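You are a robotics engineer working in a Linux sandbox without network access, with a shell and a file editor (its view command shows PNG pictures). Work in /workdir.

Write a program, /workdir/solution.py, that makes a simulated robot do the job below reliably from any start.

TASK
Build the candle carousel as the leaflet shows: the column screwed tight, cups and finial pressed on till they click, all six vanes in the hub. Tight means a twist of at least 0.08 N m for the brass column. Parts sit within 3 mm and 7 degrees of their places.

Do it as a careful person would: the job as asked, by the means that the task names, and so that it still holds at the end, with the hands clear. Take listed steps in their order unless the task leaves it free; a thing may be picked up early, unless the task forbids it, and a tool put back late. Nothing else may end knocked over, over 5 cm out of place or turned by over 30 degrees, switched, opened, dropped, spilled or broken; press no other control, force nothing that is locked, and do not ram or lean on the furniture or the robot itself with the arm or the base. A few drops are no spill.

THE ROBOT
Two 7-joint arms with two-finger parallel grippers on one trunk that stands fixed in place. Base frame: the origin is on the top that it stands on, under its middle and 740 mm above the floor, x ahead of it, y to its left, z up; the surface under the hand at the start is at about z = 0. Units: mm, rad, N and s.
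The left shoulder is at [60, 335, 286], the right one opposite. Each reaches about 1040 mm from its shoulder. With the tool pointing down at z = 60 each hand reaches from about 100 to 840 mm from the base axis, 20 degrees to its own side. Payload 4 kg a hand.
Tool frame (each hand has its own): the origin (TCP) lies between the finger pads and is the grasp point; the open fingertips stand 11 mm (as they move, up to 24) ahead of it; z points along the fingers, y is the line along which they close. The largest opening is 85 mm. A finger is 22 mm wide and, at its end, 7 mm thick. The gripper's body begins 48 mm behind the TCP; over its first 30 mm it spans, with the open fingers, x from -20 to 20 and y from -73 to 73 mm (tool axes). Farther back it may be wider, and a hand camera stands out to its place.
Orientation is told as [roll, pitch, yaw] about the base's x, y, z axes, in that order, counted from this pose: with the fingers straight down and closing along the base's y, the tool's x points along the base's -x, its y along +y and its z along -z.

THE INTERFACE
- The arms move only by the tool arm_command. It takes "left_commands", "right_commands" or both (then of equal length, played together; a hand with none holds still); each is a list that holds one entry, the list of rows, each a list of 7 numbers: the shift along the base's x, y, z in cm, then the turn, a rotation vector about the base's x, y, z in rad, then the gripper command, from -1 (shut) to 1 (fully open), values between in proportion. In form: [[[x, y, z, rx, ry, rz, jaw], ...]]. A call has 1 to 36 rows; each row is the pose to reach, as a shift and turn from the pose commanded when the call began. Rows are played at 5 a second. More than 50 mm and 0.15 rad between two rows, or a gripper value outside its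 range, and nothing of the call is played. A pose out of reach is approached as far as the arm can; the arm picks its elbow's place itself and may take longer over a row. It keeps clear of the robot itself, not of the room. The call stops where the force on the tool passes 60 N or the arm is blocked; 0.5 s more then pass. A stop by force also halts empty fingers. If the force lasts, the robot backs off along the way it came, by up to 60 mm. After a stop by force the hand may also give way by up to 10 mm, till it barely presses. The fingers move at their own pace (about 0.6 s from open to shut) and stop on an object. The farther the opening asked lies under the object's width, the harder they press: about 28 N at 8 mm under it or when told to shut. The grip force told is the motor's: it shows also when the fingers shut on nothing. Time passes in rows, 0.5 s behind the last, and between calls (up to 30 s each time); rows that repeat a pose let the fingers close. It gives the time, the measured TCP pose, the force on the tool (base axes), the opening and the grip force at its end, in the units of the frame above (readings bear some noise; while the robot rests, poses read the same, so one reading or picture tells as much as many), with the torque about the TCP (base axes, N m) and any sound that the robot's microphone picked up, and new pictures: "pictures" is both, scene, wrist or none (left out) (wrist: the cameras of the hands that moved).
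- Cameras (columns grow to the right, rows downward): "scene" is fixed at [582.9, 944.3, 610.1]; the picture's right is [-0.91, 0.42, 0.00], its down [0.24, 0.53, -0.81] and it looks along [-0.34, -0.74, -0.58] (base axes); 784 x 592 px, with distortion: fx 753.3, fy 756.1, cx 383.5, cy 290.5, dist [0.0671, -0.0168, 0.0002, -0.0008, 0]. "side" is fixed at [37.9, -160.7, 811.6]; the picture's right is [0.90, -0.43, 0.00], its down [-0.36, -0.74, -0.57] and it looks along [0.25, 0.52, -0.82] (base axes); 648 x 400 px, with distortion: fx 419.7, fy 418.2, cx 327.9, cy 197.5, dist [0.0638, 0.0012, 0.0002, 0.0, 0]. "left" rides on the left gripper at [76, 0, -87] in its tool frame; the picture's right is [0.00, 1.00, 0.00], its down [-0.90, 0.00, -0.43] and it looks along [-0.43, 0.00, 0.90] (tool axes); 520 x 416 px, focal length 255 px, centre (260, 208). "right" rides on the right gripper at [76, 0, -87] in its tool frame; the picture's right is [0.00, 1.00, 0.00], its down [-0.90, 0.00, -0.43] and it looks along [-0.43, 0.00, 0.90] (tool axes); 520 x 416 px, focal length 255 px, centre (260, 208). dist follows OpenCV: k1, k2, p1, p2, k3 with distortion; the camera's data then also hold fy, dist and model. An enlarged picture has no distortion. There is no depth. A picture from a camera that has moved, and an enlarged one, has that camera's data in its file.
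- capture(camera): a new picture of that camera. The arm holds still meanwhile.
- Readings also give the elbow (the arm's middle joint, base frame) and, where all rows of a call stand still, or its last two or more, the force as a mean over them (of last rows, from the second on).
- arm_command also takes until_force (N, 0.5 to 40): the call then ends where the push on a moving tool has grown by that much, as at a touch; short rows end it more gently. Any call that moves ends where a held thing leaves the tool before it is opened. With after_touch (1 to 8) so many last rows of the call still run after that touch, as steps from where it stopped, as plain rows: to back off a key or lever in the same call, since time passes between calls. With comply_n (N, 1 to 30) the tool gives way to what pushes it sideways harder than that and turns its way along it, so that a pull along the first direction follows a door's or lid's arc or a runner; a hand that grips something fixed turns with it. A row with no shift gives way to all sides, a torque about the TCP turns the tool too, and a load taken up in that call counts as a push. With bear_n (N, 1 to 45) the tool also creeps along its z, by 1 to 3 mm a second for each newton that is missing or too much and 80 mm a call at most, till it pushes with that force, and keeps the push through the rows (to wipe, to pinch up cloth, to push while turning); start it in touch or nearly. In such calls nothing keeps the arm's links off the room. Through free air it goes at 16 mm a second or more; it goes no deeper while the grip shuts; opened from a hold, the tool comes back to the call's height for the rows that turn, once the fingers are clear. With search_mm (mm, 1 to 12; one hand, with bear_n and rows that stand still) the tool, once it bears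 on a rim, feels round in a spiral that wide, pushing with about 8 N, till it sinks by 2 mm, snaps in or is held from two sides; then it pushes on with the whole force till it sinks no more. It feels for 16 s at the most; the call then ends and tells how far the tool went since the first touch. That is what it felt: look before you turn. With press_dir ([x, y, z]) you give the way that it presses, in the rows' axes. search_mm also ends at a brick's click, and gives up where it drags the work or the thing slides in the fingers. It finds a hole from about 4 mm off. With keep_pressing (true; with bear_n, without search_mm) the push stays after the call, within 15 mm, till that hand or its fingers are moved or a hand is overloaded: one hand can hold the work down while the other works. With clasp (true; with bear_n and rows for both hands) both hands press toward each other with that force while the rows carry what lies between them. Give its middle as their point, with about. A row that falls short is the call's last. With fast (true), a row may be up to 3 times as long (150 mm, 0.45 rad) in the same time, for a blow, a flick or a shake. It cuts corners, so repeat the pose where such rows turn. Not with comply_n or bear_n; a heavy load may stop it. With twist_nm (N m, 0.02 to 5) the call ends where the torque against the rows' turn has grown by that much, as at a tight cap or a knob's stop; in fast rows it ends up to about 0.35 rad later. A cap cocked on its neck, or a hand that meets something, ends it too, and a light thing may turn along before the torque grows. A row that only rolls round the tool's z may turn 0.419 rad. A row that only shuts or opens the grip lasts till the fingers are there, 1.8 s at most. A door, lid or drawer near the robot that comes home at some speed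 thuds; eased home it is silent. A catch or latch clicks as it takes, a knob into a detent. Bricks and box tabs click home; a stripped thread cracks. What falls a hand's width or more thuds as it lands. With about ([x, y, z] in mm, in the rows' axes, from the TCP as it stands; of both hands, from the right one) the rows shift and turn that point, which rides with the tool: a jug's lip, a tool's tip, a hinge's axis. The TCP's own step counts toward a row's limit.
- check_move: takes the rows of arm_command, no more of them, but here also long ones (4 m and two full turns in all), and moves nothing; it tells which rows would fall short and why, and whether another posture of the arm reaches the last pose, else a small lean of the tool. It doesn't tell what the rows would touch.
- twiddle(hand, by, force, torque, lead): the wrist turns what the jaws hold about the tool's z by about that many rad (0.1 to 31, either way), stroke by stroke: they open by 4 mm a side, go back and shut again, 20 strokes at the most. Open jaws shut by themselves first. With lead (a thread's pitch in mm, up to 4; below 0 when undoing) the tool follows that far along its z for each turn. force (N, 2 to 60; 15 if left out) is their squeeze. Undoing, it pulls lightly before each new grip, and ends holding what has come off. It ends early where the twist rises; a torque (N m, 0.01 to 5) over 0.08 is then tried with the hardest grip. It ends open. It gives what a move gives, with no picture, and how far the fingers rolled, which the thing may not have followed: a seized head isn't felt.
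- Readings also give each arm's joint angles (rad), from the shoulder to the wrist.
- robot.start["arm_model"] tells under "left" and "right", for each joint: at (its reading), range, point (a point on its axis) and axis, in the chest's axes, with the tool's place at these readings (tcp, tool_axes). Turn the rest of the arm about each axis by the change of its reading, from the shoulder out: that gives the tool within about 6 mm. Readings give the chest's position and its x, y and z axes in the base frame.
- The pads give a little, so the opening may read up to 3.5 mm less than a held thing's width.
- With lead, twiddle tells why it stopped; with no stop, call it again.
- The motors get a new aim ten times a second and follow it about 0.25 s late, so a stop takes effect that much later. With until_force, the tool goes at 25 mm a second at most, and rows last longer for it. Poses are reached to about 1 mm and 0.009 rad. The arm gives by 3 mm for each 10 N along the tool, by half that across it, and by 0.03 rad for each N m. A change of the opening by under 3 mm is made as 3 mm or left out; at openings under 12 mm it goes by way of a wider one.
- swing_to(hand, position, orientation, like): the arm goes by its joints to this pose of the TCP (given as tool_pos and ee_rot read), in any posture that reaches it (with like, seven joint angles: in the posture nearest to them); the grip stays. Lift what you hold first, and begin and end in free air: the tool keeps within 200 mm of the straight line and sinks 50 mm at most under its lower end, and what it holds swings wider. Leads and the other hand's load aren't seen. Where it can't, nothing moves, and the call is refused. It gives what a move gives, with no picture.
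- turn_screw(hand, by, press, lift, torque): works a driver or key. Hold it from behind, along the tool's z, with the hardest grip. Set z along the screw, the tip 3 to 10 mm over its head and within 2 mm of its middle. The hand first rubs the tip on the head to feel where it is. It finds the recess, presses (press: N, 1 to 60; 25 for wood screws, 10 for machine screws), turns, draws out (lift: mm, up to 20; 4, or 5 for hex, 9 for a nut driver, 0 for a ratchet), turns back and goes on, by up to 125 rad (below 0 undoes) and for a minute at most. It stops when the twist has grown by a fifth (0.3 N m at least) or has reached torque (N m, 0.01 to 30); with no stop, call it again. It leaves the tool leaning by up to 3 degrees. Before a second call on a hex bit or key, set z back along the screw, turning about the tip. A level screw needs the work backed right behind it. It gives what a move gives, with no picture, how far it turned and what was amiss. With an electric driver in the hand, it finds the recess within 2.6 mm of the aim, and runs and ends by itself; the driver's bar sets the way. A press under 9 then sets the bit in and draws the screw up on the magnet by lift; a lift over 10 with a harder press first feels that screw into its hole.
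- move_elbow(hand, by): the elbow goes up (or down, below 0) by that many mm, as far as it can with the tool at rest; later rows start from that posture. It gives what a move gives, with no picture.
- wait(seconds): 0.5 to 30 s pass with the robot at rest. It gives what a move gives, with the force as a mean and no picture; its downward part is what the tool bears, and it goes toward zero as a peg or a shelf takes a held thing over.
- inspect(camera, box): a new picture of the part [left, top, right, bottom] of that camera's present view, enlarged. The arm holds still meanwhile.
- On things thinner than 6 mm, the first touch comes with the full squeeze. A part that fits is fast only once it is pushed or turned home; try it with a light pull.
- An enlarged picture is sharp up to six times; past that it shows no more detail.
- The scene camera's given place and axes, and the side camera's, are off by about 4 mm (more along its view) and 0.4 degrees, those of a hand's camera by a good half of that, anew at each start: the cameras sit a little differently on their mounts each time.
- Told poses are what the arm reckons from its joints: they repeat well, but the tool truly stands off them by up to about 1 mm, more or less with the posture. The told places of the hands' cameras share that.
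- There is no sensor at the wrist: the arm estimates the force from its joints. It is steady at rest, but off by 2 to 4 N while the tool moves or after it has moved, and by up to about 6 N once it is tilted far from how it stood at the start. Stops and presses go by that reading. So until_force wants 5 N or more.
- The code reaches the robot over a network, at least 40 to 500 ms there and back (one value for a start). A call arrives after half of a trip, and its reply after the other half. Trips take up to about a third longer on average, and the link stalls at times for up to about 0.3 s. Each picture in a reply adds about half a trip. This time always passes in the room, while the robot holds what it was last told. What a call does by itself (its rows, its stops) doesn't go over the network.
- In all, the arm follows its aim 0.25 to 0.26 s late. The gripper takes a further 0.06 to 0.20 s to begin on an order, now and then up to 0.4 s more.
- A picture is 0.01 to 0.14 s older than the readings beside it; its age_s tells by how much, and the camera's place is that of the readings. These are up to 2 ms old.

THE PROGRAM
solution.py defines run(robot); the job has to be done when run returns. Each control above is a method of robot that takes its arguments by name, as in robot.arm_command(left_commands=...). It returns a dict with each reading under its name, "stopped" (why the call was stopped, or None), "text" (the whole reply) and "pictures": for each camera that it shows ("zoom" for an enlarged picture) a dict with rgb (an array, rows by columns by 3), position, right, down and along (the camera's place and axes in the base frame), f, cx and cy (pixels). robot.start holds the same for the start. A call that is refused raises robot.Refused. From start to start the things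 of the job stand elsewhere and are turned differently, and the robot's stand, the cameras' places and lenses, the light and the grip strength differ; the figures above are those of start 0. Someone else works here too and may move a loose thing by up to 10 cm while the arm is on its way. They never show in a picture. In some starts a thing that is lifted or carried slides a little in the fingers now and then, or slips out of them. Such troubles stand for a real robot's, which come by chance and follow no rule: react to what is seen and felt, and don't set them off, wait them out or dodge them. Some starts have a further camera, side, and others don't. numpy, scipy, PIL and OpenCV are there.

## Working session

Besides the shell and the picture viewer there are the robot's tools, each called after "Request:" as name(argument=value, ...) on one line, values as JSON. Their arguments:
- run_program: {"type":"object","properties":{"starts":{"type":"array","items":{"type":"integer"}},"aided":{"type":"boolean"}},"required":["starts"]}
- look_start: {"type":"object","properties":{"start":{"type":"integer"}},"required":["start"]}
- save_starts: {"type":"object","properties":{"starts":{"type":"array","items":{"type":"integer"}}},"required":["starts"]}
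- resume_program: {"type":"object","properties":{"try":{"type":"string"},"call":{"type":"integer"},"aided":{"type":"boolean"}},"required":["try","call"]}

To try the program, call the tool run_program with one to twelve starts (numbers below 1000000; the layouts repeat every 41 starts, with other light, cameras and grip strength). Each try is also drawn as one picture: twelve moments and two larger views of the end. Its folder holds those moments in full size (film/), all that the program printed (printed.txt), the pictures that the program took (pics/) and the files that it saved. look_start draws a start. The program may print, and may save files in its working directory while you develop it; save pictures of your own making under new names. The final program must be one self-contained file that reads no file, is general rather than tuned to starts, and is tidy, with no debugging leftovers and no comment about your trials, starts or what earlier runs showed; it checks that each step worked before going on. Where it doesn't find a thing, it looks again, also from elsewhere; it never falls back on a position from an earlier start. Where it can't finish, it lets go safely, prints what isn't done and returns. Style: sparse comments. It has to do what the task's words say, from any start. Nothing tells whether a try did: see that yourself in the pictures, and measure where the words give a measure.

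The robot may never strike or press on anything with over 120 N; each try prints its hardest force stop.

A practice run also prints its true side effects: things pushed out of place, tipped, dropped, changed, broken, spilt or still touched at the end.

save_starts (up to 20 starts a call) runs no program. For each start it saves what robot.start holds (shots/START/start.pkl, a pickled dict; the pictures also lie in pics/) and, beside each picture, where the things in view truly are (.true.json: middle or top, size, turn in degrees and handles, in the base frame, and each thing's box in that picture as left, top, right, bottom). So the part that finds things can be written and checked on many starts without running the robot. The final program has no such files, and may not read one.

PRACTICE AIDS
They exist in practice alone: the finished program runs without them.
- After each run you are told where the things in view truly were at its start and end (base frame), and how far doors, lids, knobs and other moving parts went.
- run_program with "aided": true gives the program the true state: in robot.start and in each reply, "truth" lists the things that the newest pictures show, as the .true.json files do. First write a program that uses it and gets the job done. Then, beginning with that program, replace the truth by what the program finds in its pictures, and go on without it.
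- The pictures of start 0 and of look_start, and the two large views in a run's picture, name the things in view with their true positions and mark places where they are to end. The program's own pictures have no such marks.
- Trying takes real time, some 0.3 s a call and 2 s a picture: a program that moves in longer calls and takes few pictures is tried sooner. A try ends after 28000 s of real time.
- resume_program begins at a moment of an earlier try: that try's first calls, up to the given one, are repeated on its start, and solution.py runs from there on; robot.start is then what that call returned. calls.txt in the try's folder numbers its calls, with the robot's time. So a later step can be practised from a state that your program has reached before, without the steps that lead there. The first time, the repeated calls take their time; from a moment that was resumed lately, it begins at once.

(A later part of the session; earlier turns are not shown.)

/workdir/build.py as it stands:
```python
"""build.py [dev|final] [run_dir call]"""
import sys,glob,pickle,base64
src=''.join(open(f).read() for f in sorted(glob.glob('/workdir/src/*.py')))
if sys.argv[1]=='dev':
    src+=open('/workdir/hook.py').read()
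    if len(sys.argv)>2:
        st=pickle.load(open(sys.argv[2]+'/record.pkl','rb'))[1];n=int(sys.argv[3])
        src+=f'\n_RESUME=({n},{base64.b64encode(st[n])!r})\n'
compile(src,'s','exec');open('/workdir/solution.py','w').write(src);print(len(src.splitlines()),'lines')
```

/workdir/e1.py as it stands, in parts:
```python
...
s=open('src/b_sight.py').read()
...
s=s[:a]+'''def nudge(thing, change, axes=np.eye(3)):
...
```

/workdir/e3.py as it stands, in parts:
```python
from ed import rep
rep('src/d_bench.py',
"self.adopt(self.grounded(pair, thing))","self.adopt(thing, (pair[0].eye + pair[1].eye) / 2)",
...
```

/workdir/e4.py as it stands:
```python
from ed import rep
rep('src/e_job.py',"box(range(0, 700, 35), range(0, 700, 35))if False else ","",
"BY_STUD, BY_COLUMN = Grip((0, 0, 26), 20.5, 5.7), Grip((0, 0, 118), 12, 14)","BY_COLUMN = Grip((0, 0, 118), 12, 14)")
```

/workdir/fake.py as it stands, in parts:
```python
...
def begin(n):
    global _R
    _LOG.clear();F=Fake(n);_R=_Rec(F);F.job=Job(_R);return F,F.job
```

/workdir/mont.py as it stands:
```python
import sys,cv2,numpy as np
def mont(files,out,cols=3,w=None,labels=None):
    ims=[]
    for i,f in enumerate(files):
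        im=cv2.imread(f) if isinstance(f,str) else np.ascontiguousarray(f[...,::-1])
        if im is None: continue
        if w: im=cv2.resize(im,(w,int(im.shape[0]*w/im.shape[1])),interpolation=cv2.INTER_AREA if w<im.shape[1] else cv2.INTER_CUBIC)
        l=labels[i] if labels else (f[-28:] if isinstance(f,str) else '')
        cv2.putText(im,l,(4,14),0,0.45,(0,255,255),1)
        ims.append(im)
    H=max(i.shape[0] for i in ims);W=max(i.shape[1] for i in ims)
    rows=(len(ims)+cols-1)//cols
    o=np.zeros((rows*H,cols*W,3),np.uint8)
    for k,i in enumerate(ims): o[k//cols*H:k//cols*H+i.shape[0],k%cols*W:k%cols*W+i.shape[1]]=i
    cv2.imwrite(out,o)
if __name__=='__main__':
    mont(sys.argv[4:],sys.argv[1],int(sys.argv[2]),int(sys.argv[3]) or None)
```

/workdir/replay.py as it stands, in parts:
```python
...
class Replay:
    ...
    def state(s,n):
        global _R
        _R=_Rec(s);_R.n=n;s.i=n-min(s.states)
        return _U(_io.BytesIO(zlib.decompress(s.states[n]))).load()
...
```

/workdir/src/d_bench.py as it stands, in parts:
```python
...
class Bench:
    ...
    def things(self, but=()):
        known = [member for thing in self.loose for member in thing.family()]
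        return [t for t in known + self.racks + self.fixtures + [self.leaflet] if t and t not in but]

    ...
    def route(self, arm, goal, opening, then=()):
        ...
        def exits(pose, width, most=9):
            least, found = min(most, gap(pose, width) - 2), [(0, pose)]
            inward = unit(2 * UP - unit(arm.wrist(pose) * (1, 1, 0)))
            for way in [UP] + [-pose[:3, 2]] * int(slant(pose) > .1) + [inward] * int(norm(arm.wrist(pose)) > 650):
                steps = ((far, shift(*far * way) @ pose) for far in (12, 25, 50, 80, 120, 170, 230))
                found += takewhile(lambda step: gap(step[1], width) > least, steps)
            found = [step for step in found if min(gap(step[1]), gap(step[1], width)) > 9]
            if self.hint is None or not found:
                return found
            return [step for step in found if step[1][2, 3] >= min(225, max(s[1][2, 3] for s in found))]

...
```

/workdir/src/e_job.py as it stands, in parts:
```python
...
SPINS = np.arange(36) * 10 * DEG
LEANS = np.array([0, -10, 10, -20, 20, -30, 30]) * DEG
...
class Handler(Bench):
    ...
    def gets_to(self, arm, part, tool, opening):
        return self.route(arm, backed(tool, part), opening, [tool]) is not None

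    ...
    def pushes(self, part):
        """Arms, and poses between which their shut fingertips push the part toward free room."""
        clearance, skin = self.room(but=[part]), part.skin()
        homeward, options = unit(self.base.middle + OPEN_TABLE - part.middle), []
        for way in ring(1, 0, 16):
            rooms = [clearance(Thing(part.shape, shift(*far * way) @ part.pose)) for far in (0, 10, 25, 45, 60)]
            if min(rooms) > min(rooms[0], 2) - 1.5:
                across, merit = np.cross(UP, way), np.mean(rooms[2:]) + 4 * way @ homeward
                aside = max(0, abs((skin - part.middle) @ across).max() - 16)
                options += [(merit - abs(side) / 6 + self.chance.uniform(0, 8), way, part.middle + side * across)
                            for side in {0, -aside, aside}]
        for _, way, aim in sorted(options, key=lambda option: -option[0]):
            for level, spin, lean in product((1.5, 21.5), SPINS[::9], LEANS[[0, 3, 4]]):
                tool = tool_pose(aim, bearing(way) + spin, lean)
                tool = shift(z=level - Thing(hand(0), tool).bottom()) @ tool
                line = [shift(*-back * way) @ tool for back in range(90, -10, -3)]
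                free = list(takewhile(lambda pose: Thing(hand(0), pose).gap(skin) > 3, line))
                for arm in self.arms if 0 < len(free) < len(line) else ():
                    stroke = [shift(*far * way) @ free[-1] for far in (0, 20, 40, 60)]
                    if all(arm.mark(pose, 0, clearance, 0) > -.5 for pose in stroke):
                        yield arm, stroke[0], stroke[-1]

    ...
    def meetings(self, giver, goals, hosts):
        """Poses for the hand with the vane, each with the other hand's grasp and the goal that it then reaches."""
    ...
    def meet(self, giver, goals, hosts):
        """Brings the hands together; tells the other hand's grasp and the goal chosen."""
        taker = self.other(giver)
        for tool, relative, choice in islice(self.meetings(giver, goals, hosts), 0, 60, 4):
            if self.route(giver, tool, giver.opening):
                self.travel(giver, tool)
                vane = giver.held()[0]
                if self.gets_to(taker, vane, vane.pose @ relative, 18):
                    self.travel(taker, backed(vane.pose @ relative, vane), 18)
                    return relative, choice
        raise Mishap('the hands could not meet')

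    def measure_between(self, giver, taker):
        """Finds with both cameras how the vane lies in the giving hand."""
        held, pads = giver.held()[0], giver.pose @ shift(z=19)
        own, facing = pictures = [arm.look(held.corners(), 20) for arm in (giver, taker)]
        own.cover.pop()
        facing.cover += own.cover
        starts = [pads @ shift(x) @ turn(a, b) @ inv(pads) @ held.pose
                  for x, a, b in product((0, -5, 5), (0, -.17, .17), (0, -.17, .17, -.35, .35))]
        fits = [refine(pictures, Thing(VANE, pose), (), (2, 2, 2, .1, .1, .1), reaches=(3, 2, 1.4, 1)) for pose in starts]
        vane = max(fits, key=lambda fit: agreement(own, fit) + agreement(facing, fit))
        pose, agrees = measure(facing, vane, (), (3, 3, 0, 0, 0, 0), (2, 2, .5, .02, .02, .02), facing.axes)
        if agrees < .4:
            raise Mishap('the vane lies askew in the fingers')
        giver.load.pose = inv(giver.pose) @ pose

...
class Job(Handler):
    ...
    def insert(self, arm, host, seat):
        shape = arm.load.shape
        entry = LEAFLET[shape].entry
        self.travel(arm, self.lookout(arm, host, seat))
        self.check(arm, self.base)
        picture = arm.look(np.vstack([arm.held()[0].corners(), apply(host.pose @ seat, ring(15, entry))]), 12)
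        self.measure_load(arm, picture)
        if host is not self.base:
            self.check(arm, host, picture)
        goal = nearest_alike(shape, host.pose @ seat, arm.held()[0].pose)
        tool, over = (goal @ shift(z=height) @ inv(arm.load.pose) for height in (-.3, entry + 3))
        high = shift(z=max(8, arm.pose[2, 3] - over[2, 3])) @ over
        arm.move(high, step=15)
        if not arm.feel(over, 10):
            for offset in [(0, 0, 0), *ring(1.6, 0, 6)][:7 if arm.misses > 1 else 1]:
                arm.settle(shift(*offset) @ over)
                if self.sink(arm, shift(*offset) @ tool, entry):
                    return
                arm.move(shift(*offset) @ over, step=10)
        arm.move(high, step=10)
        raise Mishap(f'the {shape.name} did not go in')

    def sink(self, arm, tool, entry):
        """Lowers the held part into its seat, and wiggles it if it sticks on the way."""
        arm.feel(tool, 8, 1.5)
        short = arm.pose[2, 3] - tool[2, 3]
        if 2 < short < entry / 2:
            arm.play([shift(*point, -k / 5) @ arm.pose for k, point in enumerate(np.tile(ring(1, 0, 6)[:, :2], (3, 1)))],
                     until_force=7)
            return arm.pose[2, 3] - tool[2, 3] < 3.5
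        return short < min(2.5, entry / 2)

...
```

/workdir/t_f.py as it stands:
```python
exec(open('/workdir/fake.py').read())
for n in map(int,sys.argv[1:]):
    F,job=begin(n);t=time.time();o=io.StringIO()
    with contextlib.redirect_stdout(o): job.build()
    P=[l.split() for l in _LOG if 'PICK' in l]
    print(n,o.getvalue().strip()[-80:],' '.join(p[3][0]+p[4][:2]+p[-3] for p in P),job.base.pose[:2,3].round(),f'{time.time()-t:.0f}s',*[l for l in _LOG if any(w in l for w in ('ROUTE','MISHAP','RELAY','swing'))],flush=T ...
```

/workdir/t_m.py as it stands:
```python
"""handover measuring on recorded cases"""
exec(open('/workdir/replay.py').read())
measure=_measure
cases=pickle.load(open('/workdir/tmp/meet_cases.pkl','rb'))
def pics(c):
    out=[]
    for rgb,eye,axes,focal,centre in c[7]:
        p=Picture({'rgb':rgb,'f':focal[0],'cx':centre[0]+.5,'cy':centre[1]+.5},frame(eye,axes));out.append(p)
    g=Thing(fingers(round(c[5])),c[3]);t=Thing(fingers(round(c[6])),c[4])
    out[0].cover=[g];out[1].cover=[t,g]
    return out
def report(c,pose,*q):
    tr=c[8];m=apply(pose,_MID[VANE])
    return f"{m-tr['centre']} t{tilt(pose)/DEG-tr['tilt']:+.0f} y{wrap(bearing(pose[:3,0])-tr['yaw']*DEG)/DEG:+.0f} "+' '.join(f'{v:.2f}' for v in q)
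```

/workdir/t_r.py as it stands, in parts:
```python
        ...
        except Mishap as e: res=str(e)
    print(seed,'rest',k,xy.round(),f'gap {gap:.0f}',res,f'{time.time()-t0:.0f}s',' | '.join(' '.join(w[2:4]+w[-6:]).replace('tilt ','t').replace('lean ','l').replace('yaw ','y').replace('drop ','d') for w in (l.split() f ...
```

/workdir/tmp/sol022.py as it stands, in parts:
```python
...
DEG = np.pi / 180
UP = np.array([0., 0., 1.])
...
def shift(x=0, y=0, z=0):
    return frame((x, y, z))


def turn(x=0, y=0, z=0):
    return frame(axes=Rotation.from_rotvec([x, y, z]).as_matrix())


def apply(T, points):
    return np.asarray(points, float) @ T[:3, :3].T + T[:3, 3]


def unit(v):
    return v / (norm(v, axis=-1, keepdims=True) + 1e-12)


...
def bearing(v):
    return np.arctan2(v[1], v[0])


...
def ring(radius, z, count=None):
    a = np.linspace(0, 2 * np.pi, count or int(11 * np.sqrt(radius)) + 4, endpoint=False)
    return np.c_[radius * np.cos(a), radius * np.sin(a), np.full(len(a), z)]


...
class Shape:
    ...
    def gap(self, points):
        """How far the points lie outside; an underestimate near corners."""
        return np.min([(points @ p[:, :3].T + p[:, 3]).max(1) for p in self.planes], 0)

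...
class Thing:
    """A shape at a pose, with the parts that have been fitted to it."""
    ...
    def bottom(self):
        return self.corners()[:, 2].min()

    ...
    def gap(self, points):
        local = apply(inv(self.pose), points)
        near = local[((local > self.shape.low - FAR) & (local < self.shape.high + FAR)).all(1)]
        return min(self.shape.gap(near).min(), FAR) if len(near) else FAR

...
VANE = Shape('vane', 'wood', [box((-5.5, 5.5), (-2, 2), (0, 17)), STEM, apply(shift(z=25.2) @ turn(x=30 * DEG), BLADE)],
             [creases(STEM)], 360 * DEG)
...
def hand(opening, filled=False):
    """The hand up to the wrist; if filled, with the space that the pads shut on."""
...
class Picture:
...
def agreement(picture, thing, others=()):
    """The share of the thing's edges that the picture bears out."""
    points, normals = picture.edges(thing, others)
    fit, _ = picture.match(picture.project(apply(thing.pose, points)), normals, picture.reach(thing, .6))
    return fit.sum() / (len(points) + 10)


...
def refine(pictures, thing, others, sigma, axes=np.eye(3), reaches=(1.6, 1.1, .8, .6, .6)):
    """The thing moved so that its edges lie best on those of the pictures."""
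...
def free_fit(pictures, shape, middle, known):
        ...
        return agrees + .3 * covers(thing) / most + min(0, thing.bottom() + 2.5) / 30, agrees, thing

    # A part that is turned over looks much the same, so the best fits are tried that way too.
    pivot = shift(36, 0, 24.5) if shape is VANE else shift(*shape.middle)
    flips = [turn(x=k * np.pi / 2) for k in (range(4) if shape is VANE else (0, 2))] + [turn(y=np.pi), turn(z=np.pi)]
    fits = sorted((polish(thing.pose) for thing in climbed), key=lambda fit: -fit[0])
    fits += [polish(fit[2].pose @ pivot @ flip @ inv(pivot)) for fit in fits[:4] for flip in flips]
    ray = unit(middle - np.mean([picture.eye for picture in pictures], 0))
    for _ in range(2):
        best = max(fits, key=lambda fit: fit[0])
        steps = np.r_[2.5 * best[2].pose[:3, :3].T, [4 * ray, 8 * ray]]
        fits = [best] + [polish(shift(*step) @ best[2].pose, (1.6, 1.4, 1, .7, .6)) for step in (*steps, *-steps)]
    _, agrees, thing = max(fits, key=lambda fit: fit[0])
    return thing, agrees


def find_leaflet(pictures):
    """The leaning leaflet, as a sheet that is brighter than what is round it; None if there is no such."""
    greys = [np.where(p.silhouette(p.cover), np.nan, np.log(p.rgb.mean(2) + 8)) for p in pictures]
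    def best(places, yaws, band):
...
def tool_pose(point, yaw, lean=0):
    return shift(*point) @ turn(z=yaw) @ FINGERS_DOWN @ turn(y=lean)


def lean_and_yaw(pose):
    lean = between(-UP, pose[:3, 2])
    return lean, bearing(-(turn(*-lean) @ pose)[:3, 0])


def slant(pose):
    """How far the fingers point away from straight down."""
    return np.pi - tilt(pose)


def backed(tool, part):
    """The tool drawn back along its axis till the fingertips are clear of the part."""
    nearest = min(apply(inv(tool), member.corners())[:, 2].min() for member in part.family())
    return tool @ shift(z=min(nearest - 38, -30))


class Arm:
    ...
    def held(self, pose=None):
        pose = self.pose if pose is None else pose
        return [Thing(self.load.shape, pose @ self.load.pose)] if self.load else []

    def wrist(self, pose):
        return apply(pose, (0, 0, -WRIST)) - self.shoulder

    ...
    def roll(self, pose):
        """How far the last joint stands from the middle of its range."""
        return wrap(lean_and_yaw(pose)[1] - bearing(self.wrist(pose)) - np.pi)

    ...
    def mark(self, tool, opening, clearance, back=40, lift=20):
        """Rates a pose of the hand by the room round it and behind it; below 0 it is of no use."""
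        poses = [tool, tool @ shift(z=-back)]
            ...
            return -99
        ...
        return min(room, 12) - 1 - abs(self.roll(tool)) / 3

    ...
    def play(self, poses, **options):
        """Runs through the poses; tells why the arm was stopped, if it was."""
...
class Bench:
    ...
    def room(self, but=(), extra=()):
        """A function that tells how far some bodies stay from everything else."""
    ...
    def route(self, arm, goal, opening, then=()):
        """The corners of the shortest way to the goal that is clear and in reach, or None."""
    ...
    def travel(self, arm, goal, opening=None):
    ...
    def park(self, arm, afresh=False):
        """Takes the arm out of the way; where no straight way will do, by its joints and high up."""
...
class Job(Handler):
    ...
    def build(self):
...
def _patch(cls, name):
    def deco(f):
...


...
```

```bash
cd /workdir && cat > /tmp/e.py <<'EOF'
import sys; sys.path.insert(0,'/workdir'); from ed import rep
rep('src/e_job.py',
"""        starts = [pads @ shift(x) @ turn(a, b) @ inv(pads) @ held.pose
                  for x, a, b in product((0, -5, 5), (0, -.17, .17), (0, -.17, .17, -.35, .35))]
        fits = [refine(pictures, Thing(VANE, pose), (), (2, 2, 2, .1, .1, .1), reaches=(3, 2, 1.4, 1)) for pose in starts]
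        vane = max(fits, key=lambda fit: agreement(own, fit) + agreement(facing, fit))
        pose, agrees = measure(facing, vane, (), (3, 3, 0, 0, 0, 0), (2, 2, .5, .02, .02, .02), facing.axes)
        if agrees < .4:
""",
"""        fits = []
        for x, z, a, b in self.chance.normal(0, np.linspace(0, (5, 4, .12, .3), 80)):
            vane = Thing(VANE, pads @ shift(x, 0, z) @ turn(a, b) @ inv(pads) @ held.pose)
            vane = refine([own], vane, (), (2, 2, 2, .1, .1, .1), reaches=(3, 2, 1.4, 1, .7))
            seen = measure(facing, vane, (), (6, 6, 0, 0, 0, 0), (2, 2, 1, .03, .03, .03), facing.axes)
            fits.append((*seen, agreement(own, vane)))
        pose, *agree = max(fits, key=lambda fit: fit[1] + fit[2])
        if min(agree) < .38:
""",
"own, facing = pictures = [arm.look", "own, facing = [arm.look",
"""        for tool, relative, choice in islice(self.meetings(giver, goals, hosts), 0, 60, 4):
            if self.route(giver, tool, giver.opening):
                self.travel(giver, tool)
                vane = giver.held()[0]
                if self.gets_to(taker, vane, vane.pose @ relative, 18):
                    self.travel(taker, backed(vane.pose @ relative, vane), 18)
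                    return relative, choice
""",
"""        for _ in range(2):
            for tool, relative, choice in islice(self.meetings(giver, goals, hosts), 0, 60, 4):
                if self.route(giver, tool, giver.opening):
                    self.travel(giver, tool)
                    vane = giver.held()[0]
                    if self.gets_to(taker, vane, vane.pose @ relative, 18):
                        self.travel(taker, backed(vane.pose @ relative, vane), 18)
                        return relative, choice
            self.park(giver)
""",
"""            for level, spin, lean in product((1.5, 21.5), SPINS[::9], LEANS[[0, 3, 4]]):
                tool = tool_pose(aim, bearing(way) + spin, lean)
                tool = shift(z=level - Thing(hand(0), tool).bottom()) @ tool
                line = [shift(*-back * way) @ tool for back in range(90, -10, -3)]
                free = list(takewhile(lambda pose: Thing(hand(0), pose).gap(skin) > 3, line))
                for arm in self.arms if 0 < len(free) < len(line) else ():
                    stroke = [shift(*far * way) @ free[-1] for far in (0, 20, 40, 60)]
""",
"""            for level, lean, spin in product((1.5, 21.5), (0, -22, 22, -45, 45), SPINS[::9]):
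                tool = tool_pose(aim, bearing(way) + spin, lean * DEG)
                tool = shift(z=level - Thing(hand(0), tool).bottom()) @ tool
                line = [shift(*-back * way) @ tool for back in range(90, -10, -3)]
                gaps = np.array([Thing(hand(0), pose).gap(skin) for pose in line])
                for arm in self.arms if gaps[0] > 3 and gaps.min() < -3 else ():
                    stroke = [shift(*far * way) @ line[np.argmax(gaps <= 3) - 1] for far in (0, 20, 40, 60)]
""",
"""            for offset in [(0, 0, 0), *ring(1.6, 0, 6)][:7 if arm.misses > 1 else 1]:
""",
"""            around = apply(turn(z=lean_and_yaw(tool)[1]), ring(1.6, 0, 6)[[0, 3, 1, 4, 2, 5]])
            for offset in [(0, 0, 0), *around][:7 if arm.misses > 1 else 1]:
""",
"""        if 2 < short < entry / 2:
            arm.play([shift(*point, -k / 5) @ arm.pose for k, point in enumerate(np.tile(ring(1, 0, 6)[:, :2], (3, 1)))],
                     until_force=7)
            return arm.pose[2, 3] - tool[2, 3] < 3.5
""",
"""        if 2 < short < entry * .6:
            spiral = np.tile(ring(1, 0, 6), (4, 1)) - np.linspace(0, short * UP, 24)
            arm.play([shift(*point) @ arm.pose for point in spiral] + [tool], until_force=7)
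            return arm.pose[2, 3] - tool[2, 3] < 3.5
""")
EOF
python /tmp/e.py && cat > /tmp/b.py <<'EOF'
exec(open('/workdir/t_m.py').read())
rnd=np.random.default_rng(1)
class A: pass
for c in cases[::1]:
    P=pics(c);G=c[3];pads=G@shift(z=19);held=Thing(VANE,pads@shift(rnd.normal(0,3),0,rnd.normal(0,3))@turn(0,rnd.normal(0,.2))@inv(pads)@c[2])
    g,t=A(),A();g.pose=G;g.load=Thing(VANE,inv(G)@held.pose);g.held=lambda:[held];P[0].cover.append(held);P[1].cover.pop()
    g.look=lambda *a:P[0];t.look=lambda *a:P[1];s=A();s.chance=rnd;t0=time.time()
    try: Handler.measure_between(s,g,t);r=report(c,G@g.load.pose)
    except Mishap as e: r=e
    print(c[0][4:],c[1],'prior',report(c,held.pose),'|',r,f'{time.time()-t0:.0f}s',flush=True)
EOF
cat > /tmp/c.py <<'EOF'
exec(open('/workdir/replay.py').read())
R=Replay('022_start22');job=R.state(max(R.states));v=[t for t in job.loose if t.shape is VANE][0];t0=time.time()
for arm,a,b in islice(job.pushes(v),8): print(arm.side,a[:3,3],b[:3,3]-a[:3,3],slant(a)/DEG,f'{time.time()-t0:.0f}s')
print('done',time.time()-t0)
EOF
(timeout 570 python /tmp/b.py > /tmp/o1 2>&1 & timeout 570 python /tmp/c.py >/tmp/o2 2>&1; wait; cut -c1-200 /tmp/o1 /tmp/o2)
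```

```text
start4 803 prior [-1.3 -0.5 -1.5] t-4 y+2  | [ 0.5 -0.9  0.7] t-1 y+0  5s
start4 865 prior [ 2.1 -0.5  1.9] t-10 y-1  | [ 0.5 -0.7 -0. ] t-1 y-1  5s
start4 925 prior [-2.1  1.4  9.3] t-7 y-0  | [ 0.3 -0.8 -1.1] t+1 y-2  5s
start4 1113 prior [3.2 1.1 1.2] t-7 y-1  | [ 0.9 -0.4 -0.6] t-0 y+0  5s
start4 1113 prior [-4.7 -1.7  1.8] t-8 y-1  | [ 1.  -0.4 -0.7] t-0 y+0  5s
start22 913 prior [-0.1  1.2 -0.8] t+0 y+9  | [ 0.4  0.5 -0.7] t+0 y-0  5s
start22 970 prior [-1.2 -3.4  1.1] t-0 y-0  | [ 0.3  0.3 -0.5] t-0 y+0  5s
start22 1021 prior [ 3.5 -0.9 -1.3] t-3 y+3  | [ 1.7 -1.7  2.8] t+4 y+1  5s
start9 1491 prior [-1.2 -0.6 -5.6] t+13 y-0  | [ 0.  -0.6  0.4] t-1 y+0  5s
start9 1549 prior [-1.5 -5.2  0.2] t-6 y-0  | [-0.1 -0.   0.1] t+0 y-1  6s
start27 737 prior [-1.1  1.   5.2] t-7 y-0  | [-0.6 -0.3  1.1] t+3 y+1  5s
start27 826 prior [-1.  -2.9 -1.4] t+1 y-15  | [-0.1 -0.6 -0.4] t-2 y+0  5s
start27 883 prior [-2.1  4.   0.7] t+1 y-6  | [-0.9 -0.7 -0. ] t-1 y-1  5s
start27 939 prior [ 0.8 -1.9 -0.9] t-1 y+5  | [-0.5 -0.4 -0.3] t-1 y-1  5s
done 11.5440354347229
```

```bash
cd /workdir && cat > /tmp/c.py <<'EOF'
exec(open('/workdir/replay.py').read())
R=Replay('022_start22');job=R.state(max(R.states));part=[t for t in job.loose if t.shape is VANE][0];t0=time.time()
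print(part.pose,[f.pose[:3,3] for f in job.fixtures],[(apply(r.pose,[(r.shape.low[0],0,0),(r.shape.high[0],0,0)])[:,:2].round().tolist()) for r in job.racks])
print('nearest to axis',norm(part.skin()[:,:2]-job.left.shoulder[:2],axis=1).min())
clearance, skin = job.room(but=[part]), part.skin()
for way in ring(1,0,16):
    rooms = [clearance(Thing(part.shape, shift(*far * way) @ part.pose)) for far in (0, 10, 25, 45, 60)]
    print(round(bearing(way)/DEG),np.array(rooms),min(rooms) > min(rooms[0], 2) - 1.5)
    if min(rooms) > min(rooms[0], 2) - 1.5:
        across=np.cross(UP,way);aside = max(0, abs((skin - part.middle) @ across).max() - 16);best=[]
        for side in (0,-aside,aside):
            aim=part.middle+side*across
            for level, lean, spin in product((1.5, 21.5), (0, -22, 22, -45, 45), SPINS[::9]):
                tool = tool_pose(aim, bearing(way) + spin, lean * DEG)
                tool = shift(z=level - Thing(hand(0), tool).bottom()) @ tool
                line = [shift(*-back * way) @ tool for back in range(90, -10, -3)]
                gaps = np.array([Thing(hand(0), pose).gap(skin) for pose in line])
                for arm in job.arms if gaps[0] > 3 and gaps.min() < -3 else ():
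                    stroke = [shift(*far * way) @ line[np.argmax(gaps <= 3) - 1] for far in (0, 20, 40, 60)]
                    m=[round(arm.mark(pose, 0, clearance, 0)) for pose in stroke];best.append((min(m),m,arm.side,level,lean,round(spin/DEG),round(side)))
        print('   ',sorted(best)[-1:])
EOF
timeout 570 python /tmp/c.py 2>&1 | cut -c1-300; ls runs/022_start22/pics | tail -3
```

```text
[[  0.9  -0.2  -0.3   5.3]
 [ -0.3   0.1  -1.  315.5]
 [  0.2   1.   -0.    3. ]
 [  0.    0.    0.    1. ]] [array([ 59.9, 330. ,   0. ]), array([  59.9, -330. ,    0. ])] [[[511.0, 379.0], [565.0, 434.0]], [[596.0, 466.0], [543.0, 411.0]], [[91.0, 36.0], [153.0, 97.0]], [[192.0, 135.0], [130.0, 74.0]], [[-24.0, 152.0], [37.0, 214.0]], [[14.0, 191.0], [76.0, 252.0]]]
nearest to axis 47.59600753381584
0 [-0.3 -1.9  0.2  0.1  0.5] False
23 [-0.3 -1.8  0.  -0.8 -0.4] True
    [(-4, [3, 2, -1, -4], 'left', 1.5, -45, 90, -24)]
45 [-0.3 -1.2  0.6 -0.2 -0.1] True
    [(-7, [0, -2, -4, -7], 'left', 1.5, -45, 90, -28)]
68 [-0.3 -0.9  0.6  1.4  0.1] True
    [(-8, [1, -4, -4, -8], 'left', 1.5, -45, 0, 0)]
90 [-0.3 -0.8  1.7 -0.   0.8] True
    [(-5, [9, 4, -2, -5], 'left', 1.5, -45, 270, 28)]
112 [-0.3  0.1  0.6  0.9  0.6] True
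    [(-2, [1, 2, -2, -2], 'left', 1.5, -45, 270, 25)]
135 [-0.3  0.4 -0.3  0.7  0.1] True
    [(-4, [1, 4, -4, -3], 'right', 21.5, 45, 90, 16)]
158 [-0.3 -0.1 -0.2 -0.3  3.8] True
    [(-6, [2, -5, -4, -6], 'left', 1.5, -45, 270, 0)]
180 [-0.3  0.5  2.   8.3 15.2] True
    [(-6, [-3, -6, -4, -4], 'left', 1.5, -45, 270, 13)]
-158 [-0.3  1.7  6.6 11.9 16.3] True
    [(-3, [-3, -3, -2, 2], 'left', 1.5, -45, 270, 24)]
-135 [-0.3 -0.4 -0.1 -0.  -0.5] True
    [(-7, [-7, -4, -2, 0], 'left', 1.5, -45, 270, 28)]
-113 [-0.3 -0.8 -0.9 -0.9 -1. ] True
    [(-10, [-10, -6, 0, 11], 'left', 1.5, -45, 90, -26)]
-90 [-0.3 -1.  -0.9 -1.  -1.8] False
-67 [-0.3 -0.5 -1.  -1.3 -1.1] True
    [(-4, [-1, -4, -4, 2], 'left', 1.5, -45, 90, -25)]
-45 [-0.3 -0.9 -1.  -1.9 -1.9] False
-23 [-0.3 -1.9 -0.5 -1.4 -1. ] False
989_zoom.png
996_zoom.json
996_zoom.png
```

```bash
cd /workdir && cat > /tmp/c.py <<'EOF'
for run in ('022_start27','022_start22','022_start4'):
    import pickle,numpy as np
    np.set_printoptions(precision=0,suppress=True,linewidth=200)
    log,_=pickle.load(open(f'/workdir/runs/{run}/record.pkl','rb'))
    L=[l for l in open(f'/workdir/runs/{run}/log.txt') if 'PICK' in l and (' tilt 2 ' in l or 'tilt 0 ' in l)]
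    for l in L:
        n=int(l[1:].split()[0]);side=l.split()[3];out=[];held=False
        for i in range(n+1,n+25):
            nm,kw,r=log[i]
            if nm=='inspect' and held: break
            if nm=='arm_command' and side+'_commands' in kw:
                rows=np.array(kw[side+'_commands'][0])
                if rows[0,6]==-1 and not held: held=True
                if held:
                    p=np.array(log[j][2][side+'_tool_pos']);out+=[p+10*row[:3] for row in rows]
                j=i
        out=np.array(out);print(l.split()[4],len(out),out[[0,5,8,11,14,17,-1]].round().astype(int).tolist() if len(out)>17 else out[[0,5,8,-1]].round().astype(int).tolist())
    break
EOF
python /tmp/c.py | cut -c1-220; grep -h "left the tool" runs/0{17,18,19,20,21,22}_start*/log.txt 2>/dev/null | cut -c1-100 | head -40
```

```text
column 12 [[408, 342, 110], [372, 322, 140], [318, 291, 155], [282, 270, 165]]
base 15 [[281, 267, 130], [312, 232, 134], [312, 232, 131], [312, 233, 160]]
cup 41 [[390, 393, 34], [390, 393, 53], [381, 325, 70], [378, 302, 76], [378, 301, 179], [378, 301, 247], [345, 333, 255]]
[394 722s] stopped arm_command stopped in row 6 (right hand): the held thing left the tool; the comm
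[510 808s] stopped arm_command stopped in row 4 (right hand): the held thing left the tool; the comm
[46 52s] stopped arm_command stopped in row 5 (left hand): the held thing left the tool; the command
[513 860s] stopped arm_command stopped in row 6 (right hand): the held thing left the tool; the comm
[390 669s] stopped arm_command stopped in row 5 (right hand): the held thing left the tool; the comm
[803 1264s] stopped arm_command stopped in row 1 (right hand): the held thing left the tool; the com
[150 309s] stopped arm_command stopped in row 5 (left hand): the held thing left the tool; the comma
[264 455s] stopped arm_command stopped in row 4 (left hand): the held thing left the tool; the comma
[1070 1455s] stopped arm_command stopped in row 4 (right hand): the held thing left the tool; the co
[182 345s] stopped arm_command stopped in row 8 (left hand): the held thing left the tool; the comma
[259 444s] stopped arm_command stopped in row 4 (left hand): the held thing left the tool; the comma
[816 1131s] stopped arm_command stopped in row 10 (right hand): the held thing left the tool; the co
[722 1150s] stopped arm_command stopped in row 1 (right hand): the held thing left the tool; the comTraceback (most recent call last):
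  File "/tmp/c.py", line 17, in <module>
    out=np.array(out);print(l.split()[4],len(out),out[[0,5,8,11,14,17,-1]].round().astype(int).tolist() if len(out)>17 else out[[0,5,8,-1]].round().astype(int).tolist())
                                                                                                                            ~~~^^^^^^^^^^^^
IndexError: index 0 is out of bounds for axis 0 with size 0
```

```bash
cd /workdir && cat > /tmp/c.py <<'EOF'
exec(open('/workdir/fake.py').read())
@_patch(Bench,'travel')
def _(old,s,arm,goal,opening=None):
    if arm.load:
        c=s.route(arm,goal,arm.opening)
        print(arm.load.shape.name,arm.pose[:3,3].round(),'->',*[p[:3,3].round() for p in c],f'turn {(arm.roll(goal)-arm.roll(arm.pose))/DEG:.0f}')
    old(s,arm,goal,opening)
np.set_printoptions(precision=0)
for n in (22,3):
    F,job=begin(n);job.build()
EOF
python /tmp/c.py | cut -c1-220
```

```text
column [485. 312. 130.] -> [485. 312. 130.] [323. 252. 165.] [323. 252. 165.] turn 5
cup [423. 347.  53.] -> [431. 348. 103.] [277. 217. 268.] [277. 217.  98.] turn -85
cup [248. 412.  53.] -> [248. 412.  53.] [397. 228. 217.] [376. 230.  98.] turn 13
cup [440. 482.  53.] -> [440. 482.  53.] [316. 309.  98.] [316. 309.  98.] turn 89
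candle [523. 389.  76.] -> [523. 389.  88.] [278. 219. 295.] [278. 219. 125.] turn 36
candle [555. 421.  76.] -> [555. 421.  88.] [374. 230. 125.] [374. 230. 125.] turn 140
candle [587. 453.  76.] -> [587. 453.  88.] [317. 308. 125.] [317. 308. 125.] turn -50
hub [328. 467.  45.] -> [328. 467.  45.] [296. 259. 212.] [296. 259. 200.] turn 2
finial [501. 469.  47.] -> [501. 469.  47.] [323. 252. 231.] [323. 252. 231.] turn 5
vane [ 74. 230.  70.] -> [105. 199. 181.] [280. 236. 229.] [280. 236. 229.] turn -159
vane [ 31. 196.  71.] -> [ 31. 196. 241.] [324. 192. 275.] [334. 212. 230.] turn 50
vane [ -8. 157.  71.] -> [ -8. 157.  83.] [320. 211. 230.] [320. 211. 230.] turn -66
vane [186. 118.  71.] -> [186. 118. 121.] [346. 210. 302.] [363. 241. 230.] turn 92
vane [147.  79.  71.] -> [147.  79.  83.] [355. 224. 241.] [357. 229. 230.] turn -25
vane [108.  40.  71.] -> [108.  40.  96.] [337. 249. 302.] [352. 282. 230.] turn 157
the carousel is built
column [454. 371. 130.] -> [454. 371. 130.] [305. 281. 165.] [305. 281. 165.] turn 5
base [305. 281. 134.] -> [305. 281. 134.] [320. 248. 134.] [320. 248. 134.] turn 36
cup [401. 390.  53.] -> [401. 390.  65.] [276. 211. 268.] [276. 211.  98.] turn -92
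cup [406. 458.  53.] -> [406. 458.  53.] [374. 228.  98.] [374. 228.  98.] turn 6
cup [471. 557.  53.] -> [471. 557.  53.] [310. 305.  98.] [310. 305.  98.] turn 95
candle [523. 389.  76.] -> [523. 389.  88.] [277. 212. 295.] [277. 212. 125.] turn 40
candle [555. 421.  76.] -> [555. 421.  88.] [373. 228. 125.] [373. 228. 125.] turn 143
candle [587. 453.  76.] -> [587. 453.  88.] [311. 303. 125.] [311. 303. 125.] turn -46
hub [263. 489.  45.] -> [263. 489.  45.] [297. 264. 212.] [297. 264. 200.] turn -27
finial [286. 583.  47.] -> [286. 583.  47.] [320. 248. 232.] [320. 248. 232.] turn -3
vane [ 74. 230.  70.] -> [105. 199. 181.] [277. 232. 229.] [277. 232. 229.] turn -159
vane [ 31. 196.  71.] -> [ 31. 196. 241.] [321. 188. 275.] [331. 208. 230.] turn 50
vane [ -8. 157.  71.] -> [ -8. 157.  83.] [317. 207. 230.] [317. 207. 230.] turn -66
vane [186. 118.  71.] -> [186. 118. 121.] [343. 206. 302.] [360. 238. 230.] turn 92
vane [147.  79.  71.] -> [147.  79.  83.] [349. 215. 253.] [355. 225. 230.] turn -25
vane [108.  40.  71.] -> [108.  40. 121.] [334. 245. 302.] [349. 278. 230.] turn 157
the carousel is built
```

```bash
cd /workdir && cat > /tmp/e.py <<'EOF'
import sys; sys.path.insert(0,'/workdir'); from ed import rep
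rep('src/e_job.py',
"""            rooms = [clearance(Thing(part.shape, shift(*far * way) @ part.pose)) for far in (0, 10, 25, 45, 60)]
""",
"""            rooms = [min(thing.gap(skin + far * way) for thing in self.things([part])) for far in (0, 10, 25, 45, 60)]
""")
rep('src/d_bench.py',
"""            inward = unit(2 * UP - unit(arm.wrist(pose) * (1, 1, 0)))
            for way in [UP] + [-pose[:3, 2]] * int(slant(pose) > .1) + [inward] * int(norm(arm.wrist(pose)) > 650):
                steps = ((far, shift(*far * way) @ pose) for far in (12, 25, 50, 80, 120, 170, 230))
                found += takewhile(lambda step: gap(step[1], width) > least, steps)
""",
"""            inward = unit(1.2 * UP - unit(arm.wrist(pose) * (1, 1, 0)))
            for way in [UP] + [-pose[:3, 2]] * int(slant(pose) > .1) + [inward] * int(norm(arm.wrist(pose)) > 480):
                steps = ((far, shift(*far * way) @ pose) for far in (12, 25, 38, 55, 75, 95, 120, 145, 170, 200, 230))
                found += list(takewhile(lambda step: gap(step[1], width) > least, steps))[::2]
""")
EOF
python /tmp/e.py && python /tmp/c.py | cut -c1-220
```

```text
column [485. 312. 130.] -> [485. 312. 130.] [323. 252. 165.] [323. 252. 165.] turn 5
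cup [423. 347.  53.] -> [423. 347.  53.] [277. 217. 328.] [277. 217.  98.] turn -85
cup [248. 412.  53.] -> [248. 412.  53.] [397. 228. 217.] [376. 230.  98.] turn 13
cup [440. 482.  53.] -> [440. 482.  53.] [316. 309.  98.] [316. 309.  98.] turn 89
candle [523. 389.  76.] -> [523. 389.  88.] [278. 219. 295.] [278. 219. 125.] turn 36
candle [555. 421.  76.] -> [555. 421.  88.] [374. 230. 125.] [374. 230. 125.] turn 140
candle [587. 453.  76.] -> [587. 453.  88.] [317. 308. 125.] [317. 308. 125.] turn -50
hub [328. 467.  45.] -> [328. 467.  45.] [296. 259. 212.] [296. 259. 200.] turn 2
finial [501. 469.  47.] -> [501. 469.  47.] [323. 252. 231.] [323. 252. 231.] turn 5
vane [ 74. 230.  70.] -> [ 64. 183. 128.] [280. 236. 229.] [280. 236. 229.] turn -159
vane [ 31. 196.  71.] -> [ 32. 172. 100.] [330. 205. 239.] [334. 212. 230.] turn 50
vane [ -8. 157.  71.] -> [ -8. 157.  83.] [320. 211. 230.] [320. 211. 230.] turn -66
vane [186. 118.  71.] -> [186. 118. 109.] [341. 199. 288.] [363. 241. 230.] turn 92
vane [147.  79.  71.] -> [147.  79.  83.] [354. 222. 239.] [357. 229. 230.] turn -25
vane [108.  40.  71.] -> [108.  40. 109.] [332. 238. 288.] [352. 282. 230.] turn 157
the carousel is built
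column [454. 371. 130.] -> [454. 371. 130.] [305. 281. 165.] [305. 281. 165.] turn 5
base [305. 281. 134.] -> [305. 281. 134.] [320. 248. 134.] [320. 248. 134.] turn 36
cup [401. 390.  53.] -> [401. 390.  65.] [276. 211. 268.] [276. 211.  98.] turn -92
cup [406. 458.  53.] -> [406. 458.  53.] [374. 228.  98.] [374. 228.  98.] turn 6
cup [471. 557.  53.] -> [471. 557.  53.] [310. 305.  98.] [310. 305.  98.] turn 95
candle [523. 389.  76.] -> [523. 389.  88.] [277. 212. 295.] [277. 212. 125.] turn 40
candle [555. 421.  76.] -> [555. 421.  88.] [373. 228. 125.] [373. 228. 125.] turn 143
candle [587. 453.  76.] -> [587. 453.  88.] [311. 303. 125.] [311. 303. 125.] turn -46
hub [263. 489.  45.] -> [263. 489.  45.] [297. 264. 212.] [297. 264. 200.] turn -27
finial [286. 583.  47.] -> [286. 583.  47.] [320. 248. 232.] [320. 248. 232.] turn -3
vane [ 74. 230.  70.] -> [ 64. 183. 128.] [277. 232. 229.] [277. 232. 229.] turn -159
vane [ 31. 196.  71.] -> [ 32. 172. 100.] [331. 208. 230.] [331. 208. 230.] turn 50
vane [ -8. 157.  71.] -> [ -8. 157.  83.] [317. 207. 230.] [317. 207. 230.] turn -66
vane [186. 118.  71.] -> [186. 118. 109.] [338. 195. 288.] [360. 238. 230.] turn 92
vane [147.  79.  71.] -> [147.  79.  83.] [343. 203. 259.] [355. 225. 230.] turn -25
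vane [108.  40.  71.] -> [108.  40. 109.] [329. 234. 288.] [349. 278. 230.] turn 157
the carousel is built
```

```bash
cd /workdir && ls shots | tr '\n' ' '; (timeout 575 python t_f.py 0 1 2 3 4 5 6 7 8 9 10 11 12 13 14 15 17 18 19 20 > /tmp/o1 2>&1 & timeout 575 python t_f.py 21 22 23 24 25 26 27 28 29 30 31 32 33 34 35 36 37 38 39 > /tmp/o2 2>&1; wait; cat /tmp/o1 /tmp/o2 | sed 's/the carousel is built/ok/' | cut -c1-200)
```

```text
0 1 10 11 12 13 14 15 17 18 19 2 20 21 22 23 24 25 26 27 28 29 3 30 31 32 33 34 35 36 37 38 39 4 5 6 7 8 9 0 ok lco0 lba0 lcu10 lcu10 lcu10 lca0 lca0 lca0 lhu0 lfi0 rva22 rva2 rva2 rva2 rva2 rva2 [320. 240.] 16s
1 ok lco0 lba0 lcu10 lcu10 lcu10 lca0 lca0 lca0 lhu10 lfi0 rva22 rva2 rva2 rva2 rva2 rva2 [320. 240.] 15s
2 ok lco0 lba0 lcu10 lcu10 lcu10 lca0 lca0 lca0 lhu10 lfi0 rva22 rva2 rva2 rva2 rva2 rva2 [320. 248.] 15s
3 ok lco0 lba0 lcu10 lcu10 lcu10 lca0 lca0 lca0 lhu0 lfi0 rva22 rva2 rva2 rva2 rva2 rva2 [320. 248.] 14s
4 ok lco0 lba0 lcu10 lcu10 lcu10 lca0 lca0 lca0 lhu20 lfi0 rva22 rva2 rva2 rva2 rva2 rva2 [328. 248.] 14s
5 ok lco0 lba0 lcu10 lcu10 lcu10 lca0 lca0 lca0 lhu0 lfi0 rva22 rva2 rva2 rva2 rva2 rva2 [320. 248.] 14s
6 ok lco0 lba0 lcu10 lcu10 lcu10 lca0 lca0 lca0 lhu0 lfi0 rva22 rva2 rva2 rva2 rva2 rva2 [320. 256.] 15s
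7 ok lco0 lba0 lcu10 lcu10 lcu10 lca0 lca0 lca0 lhu10 lfi0 rva22 rva2 rva2 rva2 rva2 rva2 [320. 248.] 15s
8 ok lco0 lba0 lcu10 lcu10 lcu10 lca0 lca0 lca0 lhu10 lfi0 rva22 rva2 rva2 rva2 rva2 rva2 [320. 248.] 14s
9 ok lco0 lba0 lcu10 lcu10 lcu10 lca0 lca0 lca0 lhu20 lfi0 rva22 rva2 rva2 rva2 rva2 rva2 [320. 240.] 15s
10 ok lco0 lba0 lcu10 lcu10 lcu10 lca0 lca0 lca0 lhu0 lfi0 rva22 rva2 rva2 rva2 rva2 rva2 [328. 248.] 15s
11 ok lco0 lba0 lcu10 lcu10 lcu10 lca0 lca0 lca0 rhu10 lfi0 rva22 rva2 rva2 rva2 rva2 rva2 [320. 240.] 17s
12 ok lco0 lba0 lcu10 lcu10 lcu10 lca0 lca0 lca0 lhu20 lfi0 rva22 rva2 rva2 rva2 rva2 rva2 [312. 232.] 16s
13 ok lco0 lba0 lcu10 lcu10 lcu10 lca0 lca0 lca0 lhu0 lfi0 rva22 rva2 rva2 rva2 rva2 rva2 [320. 248.] 16s
14 ok lco0 lba0 lcu10 lcu10 lcu10 lca0 lca0 lca0 lhu10 lfi0 rva22 rva2 rva2 rva2 rva2 rva2 [320. 248.] 15s
15 ok lco0 lba0 lcu10 rcu10 lcu10 lca0 lca0 lca0 lhu0 lfi0 rva22 rva2 rva2 rva2 rva2 rva2 [328. 248.] 15s
17 ok lco0 lba0 lcu10 lcu10 lcu10 lca0 lca0 lca0 lhu0 lfi0 rva22 rva2 rva2 rva2 rva2 rva2 [320. 240.] 15s
18 ok lco0 lba0 lcu10 lcu10 lcu10 lca0 lca0 lca0 lhu0 lfi0 rva22 rva2 rva2 rva2 rva2 rva2 [320. 248.] 14s
19 ok lco0 lba0 lcu10 lcu10 lcu10 lca0 lca0 lca0 lhu10 lfi0 rva22 rva2 rva2 rva2 rva2 rva2 [320. 248.] 15s
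20 ok lco0 lba0 lcu10 lcu10 lcu10 lca0 lca0 lca0 lhu0 lfi0 rva22 rva2 rva2 rva2 rva2 rva2 [328. 248.] 15s
21 ok lco0 lba0 lcu10 lcu10 lcu10 lca0 lca0 lca0 lhu0 lfi0 rva22 rva2 rva2 rva2 rva2 rva2 [320. 240.] 16s
22 ok lco0 lcu10 lcu10 lcu10 lca0 lca0 lca0 lhu0 lfi0 rva22 rva2 rva2 rva2 rva2 rva2 [323. 252.] 14s
23 ok lco0 lba0 lcu10 lcu10 lcu10 lca0 lca0 lca0 lhu0 lfi0 rva22 rva2 rva2 rva2 rva2 rva2 [320. 256.] 15s
24 ok lco0 lba0 lcu10 lcu10 lcu10 lca0 lca0 lca0 lhu10 lfi0 rva22 rva2 rva2 rva2 rva2 rva2 [320. 240.] 16s
25 ok lco0 lba0 lcu10 lcu10 lcu10 lca0 lca0 lca0 lhu10 lfi0 rva22 rva2 rva2 rva2 rva2 rva2 [320. 240.] 15s
26 ok lco0 lba0 lcu10 lcu10 lcu10 lca0 lca0 lca0 lhu0 lfi0 rva22 rva2 rva2 rva2 rva2 rva2 [320. 248.] 14s
27 ok lco0 lba0 lcu10 lcu10 lcu10 lca0 lca0 lca0 lhu0 lfi0 rva22 rva2 rva2 rva2 rva2 rva2 [312. 232.] 15s
28 ok lco0 lba0 lcu10 lcu10 lcu10 lca0 lca0 lca0 lhu0 lfi0 rva22 rva2 rva2 rva2 rva2 rva2 [320. 248.] 15s
29 ok lco0 lba0 lcu10 lcu10 lcu10 lca0 lca0 lca0 lhu0 lfi0 rva22 rva2 rva2 rva2 rva2 rva2 [320. 248.] 15s
30 ok lco0 lba0 lcu10 lcu10 lcu10 lca0 lca0 lca0 lhu0 lfi0 rva22 rva2 rva2 rva2 rva2 rva2 [312. 232.] 15s
31 ok lco0 lba0 lcu10 lcu10 lcu10 lca0 lca0 lca0 lhu0 lfi0 rva22 rva2 rva2 rva2 rva2 rva2 [320. 248.] 16s
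32 ok lco0 lba0 lcu10 lcu10 lcu10 lca0 lca0 lca0 lhu0 lfi0 rva22 rva2 rva2 rva2 rva2 rva2 [320. 248.] 17s
33 ok lco0 lba0 lcu10 lcu10 lcu10 lca0 lca0 lca0 lhu0 lfi0 rva22 rva2 rva2 rva2 rva2 rva2 [320. 248.] 16s
34 ok lco0 lba0 lcu10 lcu10 lcu10 lca0 lca0 lca0 rhu10 lfi0 rva22 rva2 rva2 rva2 rva2 rva2 [320. 240.] 16s
35 ok lco0 lba0 lcu10 lcu10 lcu10 lca0 lca0 lca0 lhu0 lfi0 rva22 rva2 rva2 rva2 rva2 rva2 [320. 256.] 15s
36 ok lco0 lba0 lcu10 lcu10 lcu10 lca0 lca0 lca0 lhu10 lfi0 rva22 rva2 rva2 rva2 rva2 rva2 [312. 232.] 14s
37 ok lco0 rcu20 lcu10 lcu10 lca0 lca0 lca0 lhu0 lfi0 rva22 rva2 rva2 rva2 rva2 rva2 [339. 239.] 16s
38 ok lco0 lba0 lcu10 lcu10 lcu10 lca0 lca0 lca0 lhu10 lfi0 rva22 rva2 rva2 rva2 rva2 rva2 [320. 248.] 15s
39 ok lco0 lba0 lcu10 lcu10 lcu10 lca0 lca0 lca0 lhu10 lfi0 rva22 rva2 rva2 rva2 rva2 rva2 [320. 248.] 15s
```

```bash
cd /workdir && python build.py dev && cp solution.py tmp/sol023.py && ls runs | sed 's/.*start//' | sort -n | uniq -c | awk '{printf "%s(%s) ",$2,$1}'
```

```text
2047 lines
0(14) 1(6) 2(4) 3(4) 4(5) 5(2) 6(3) 7(1) 9(3) 15(3) 22(4) 27(1) 31(1) 
```

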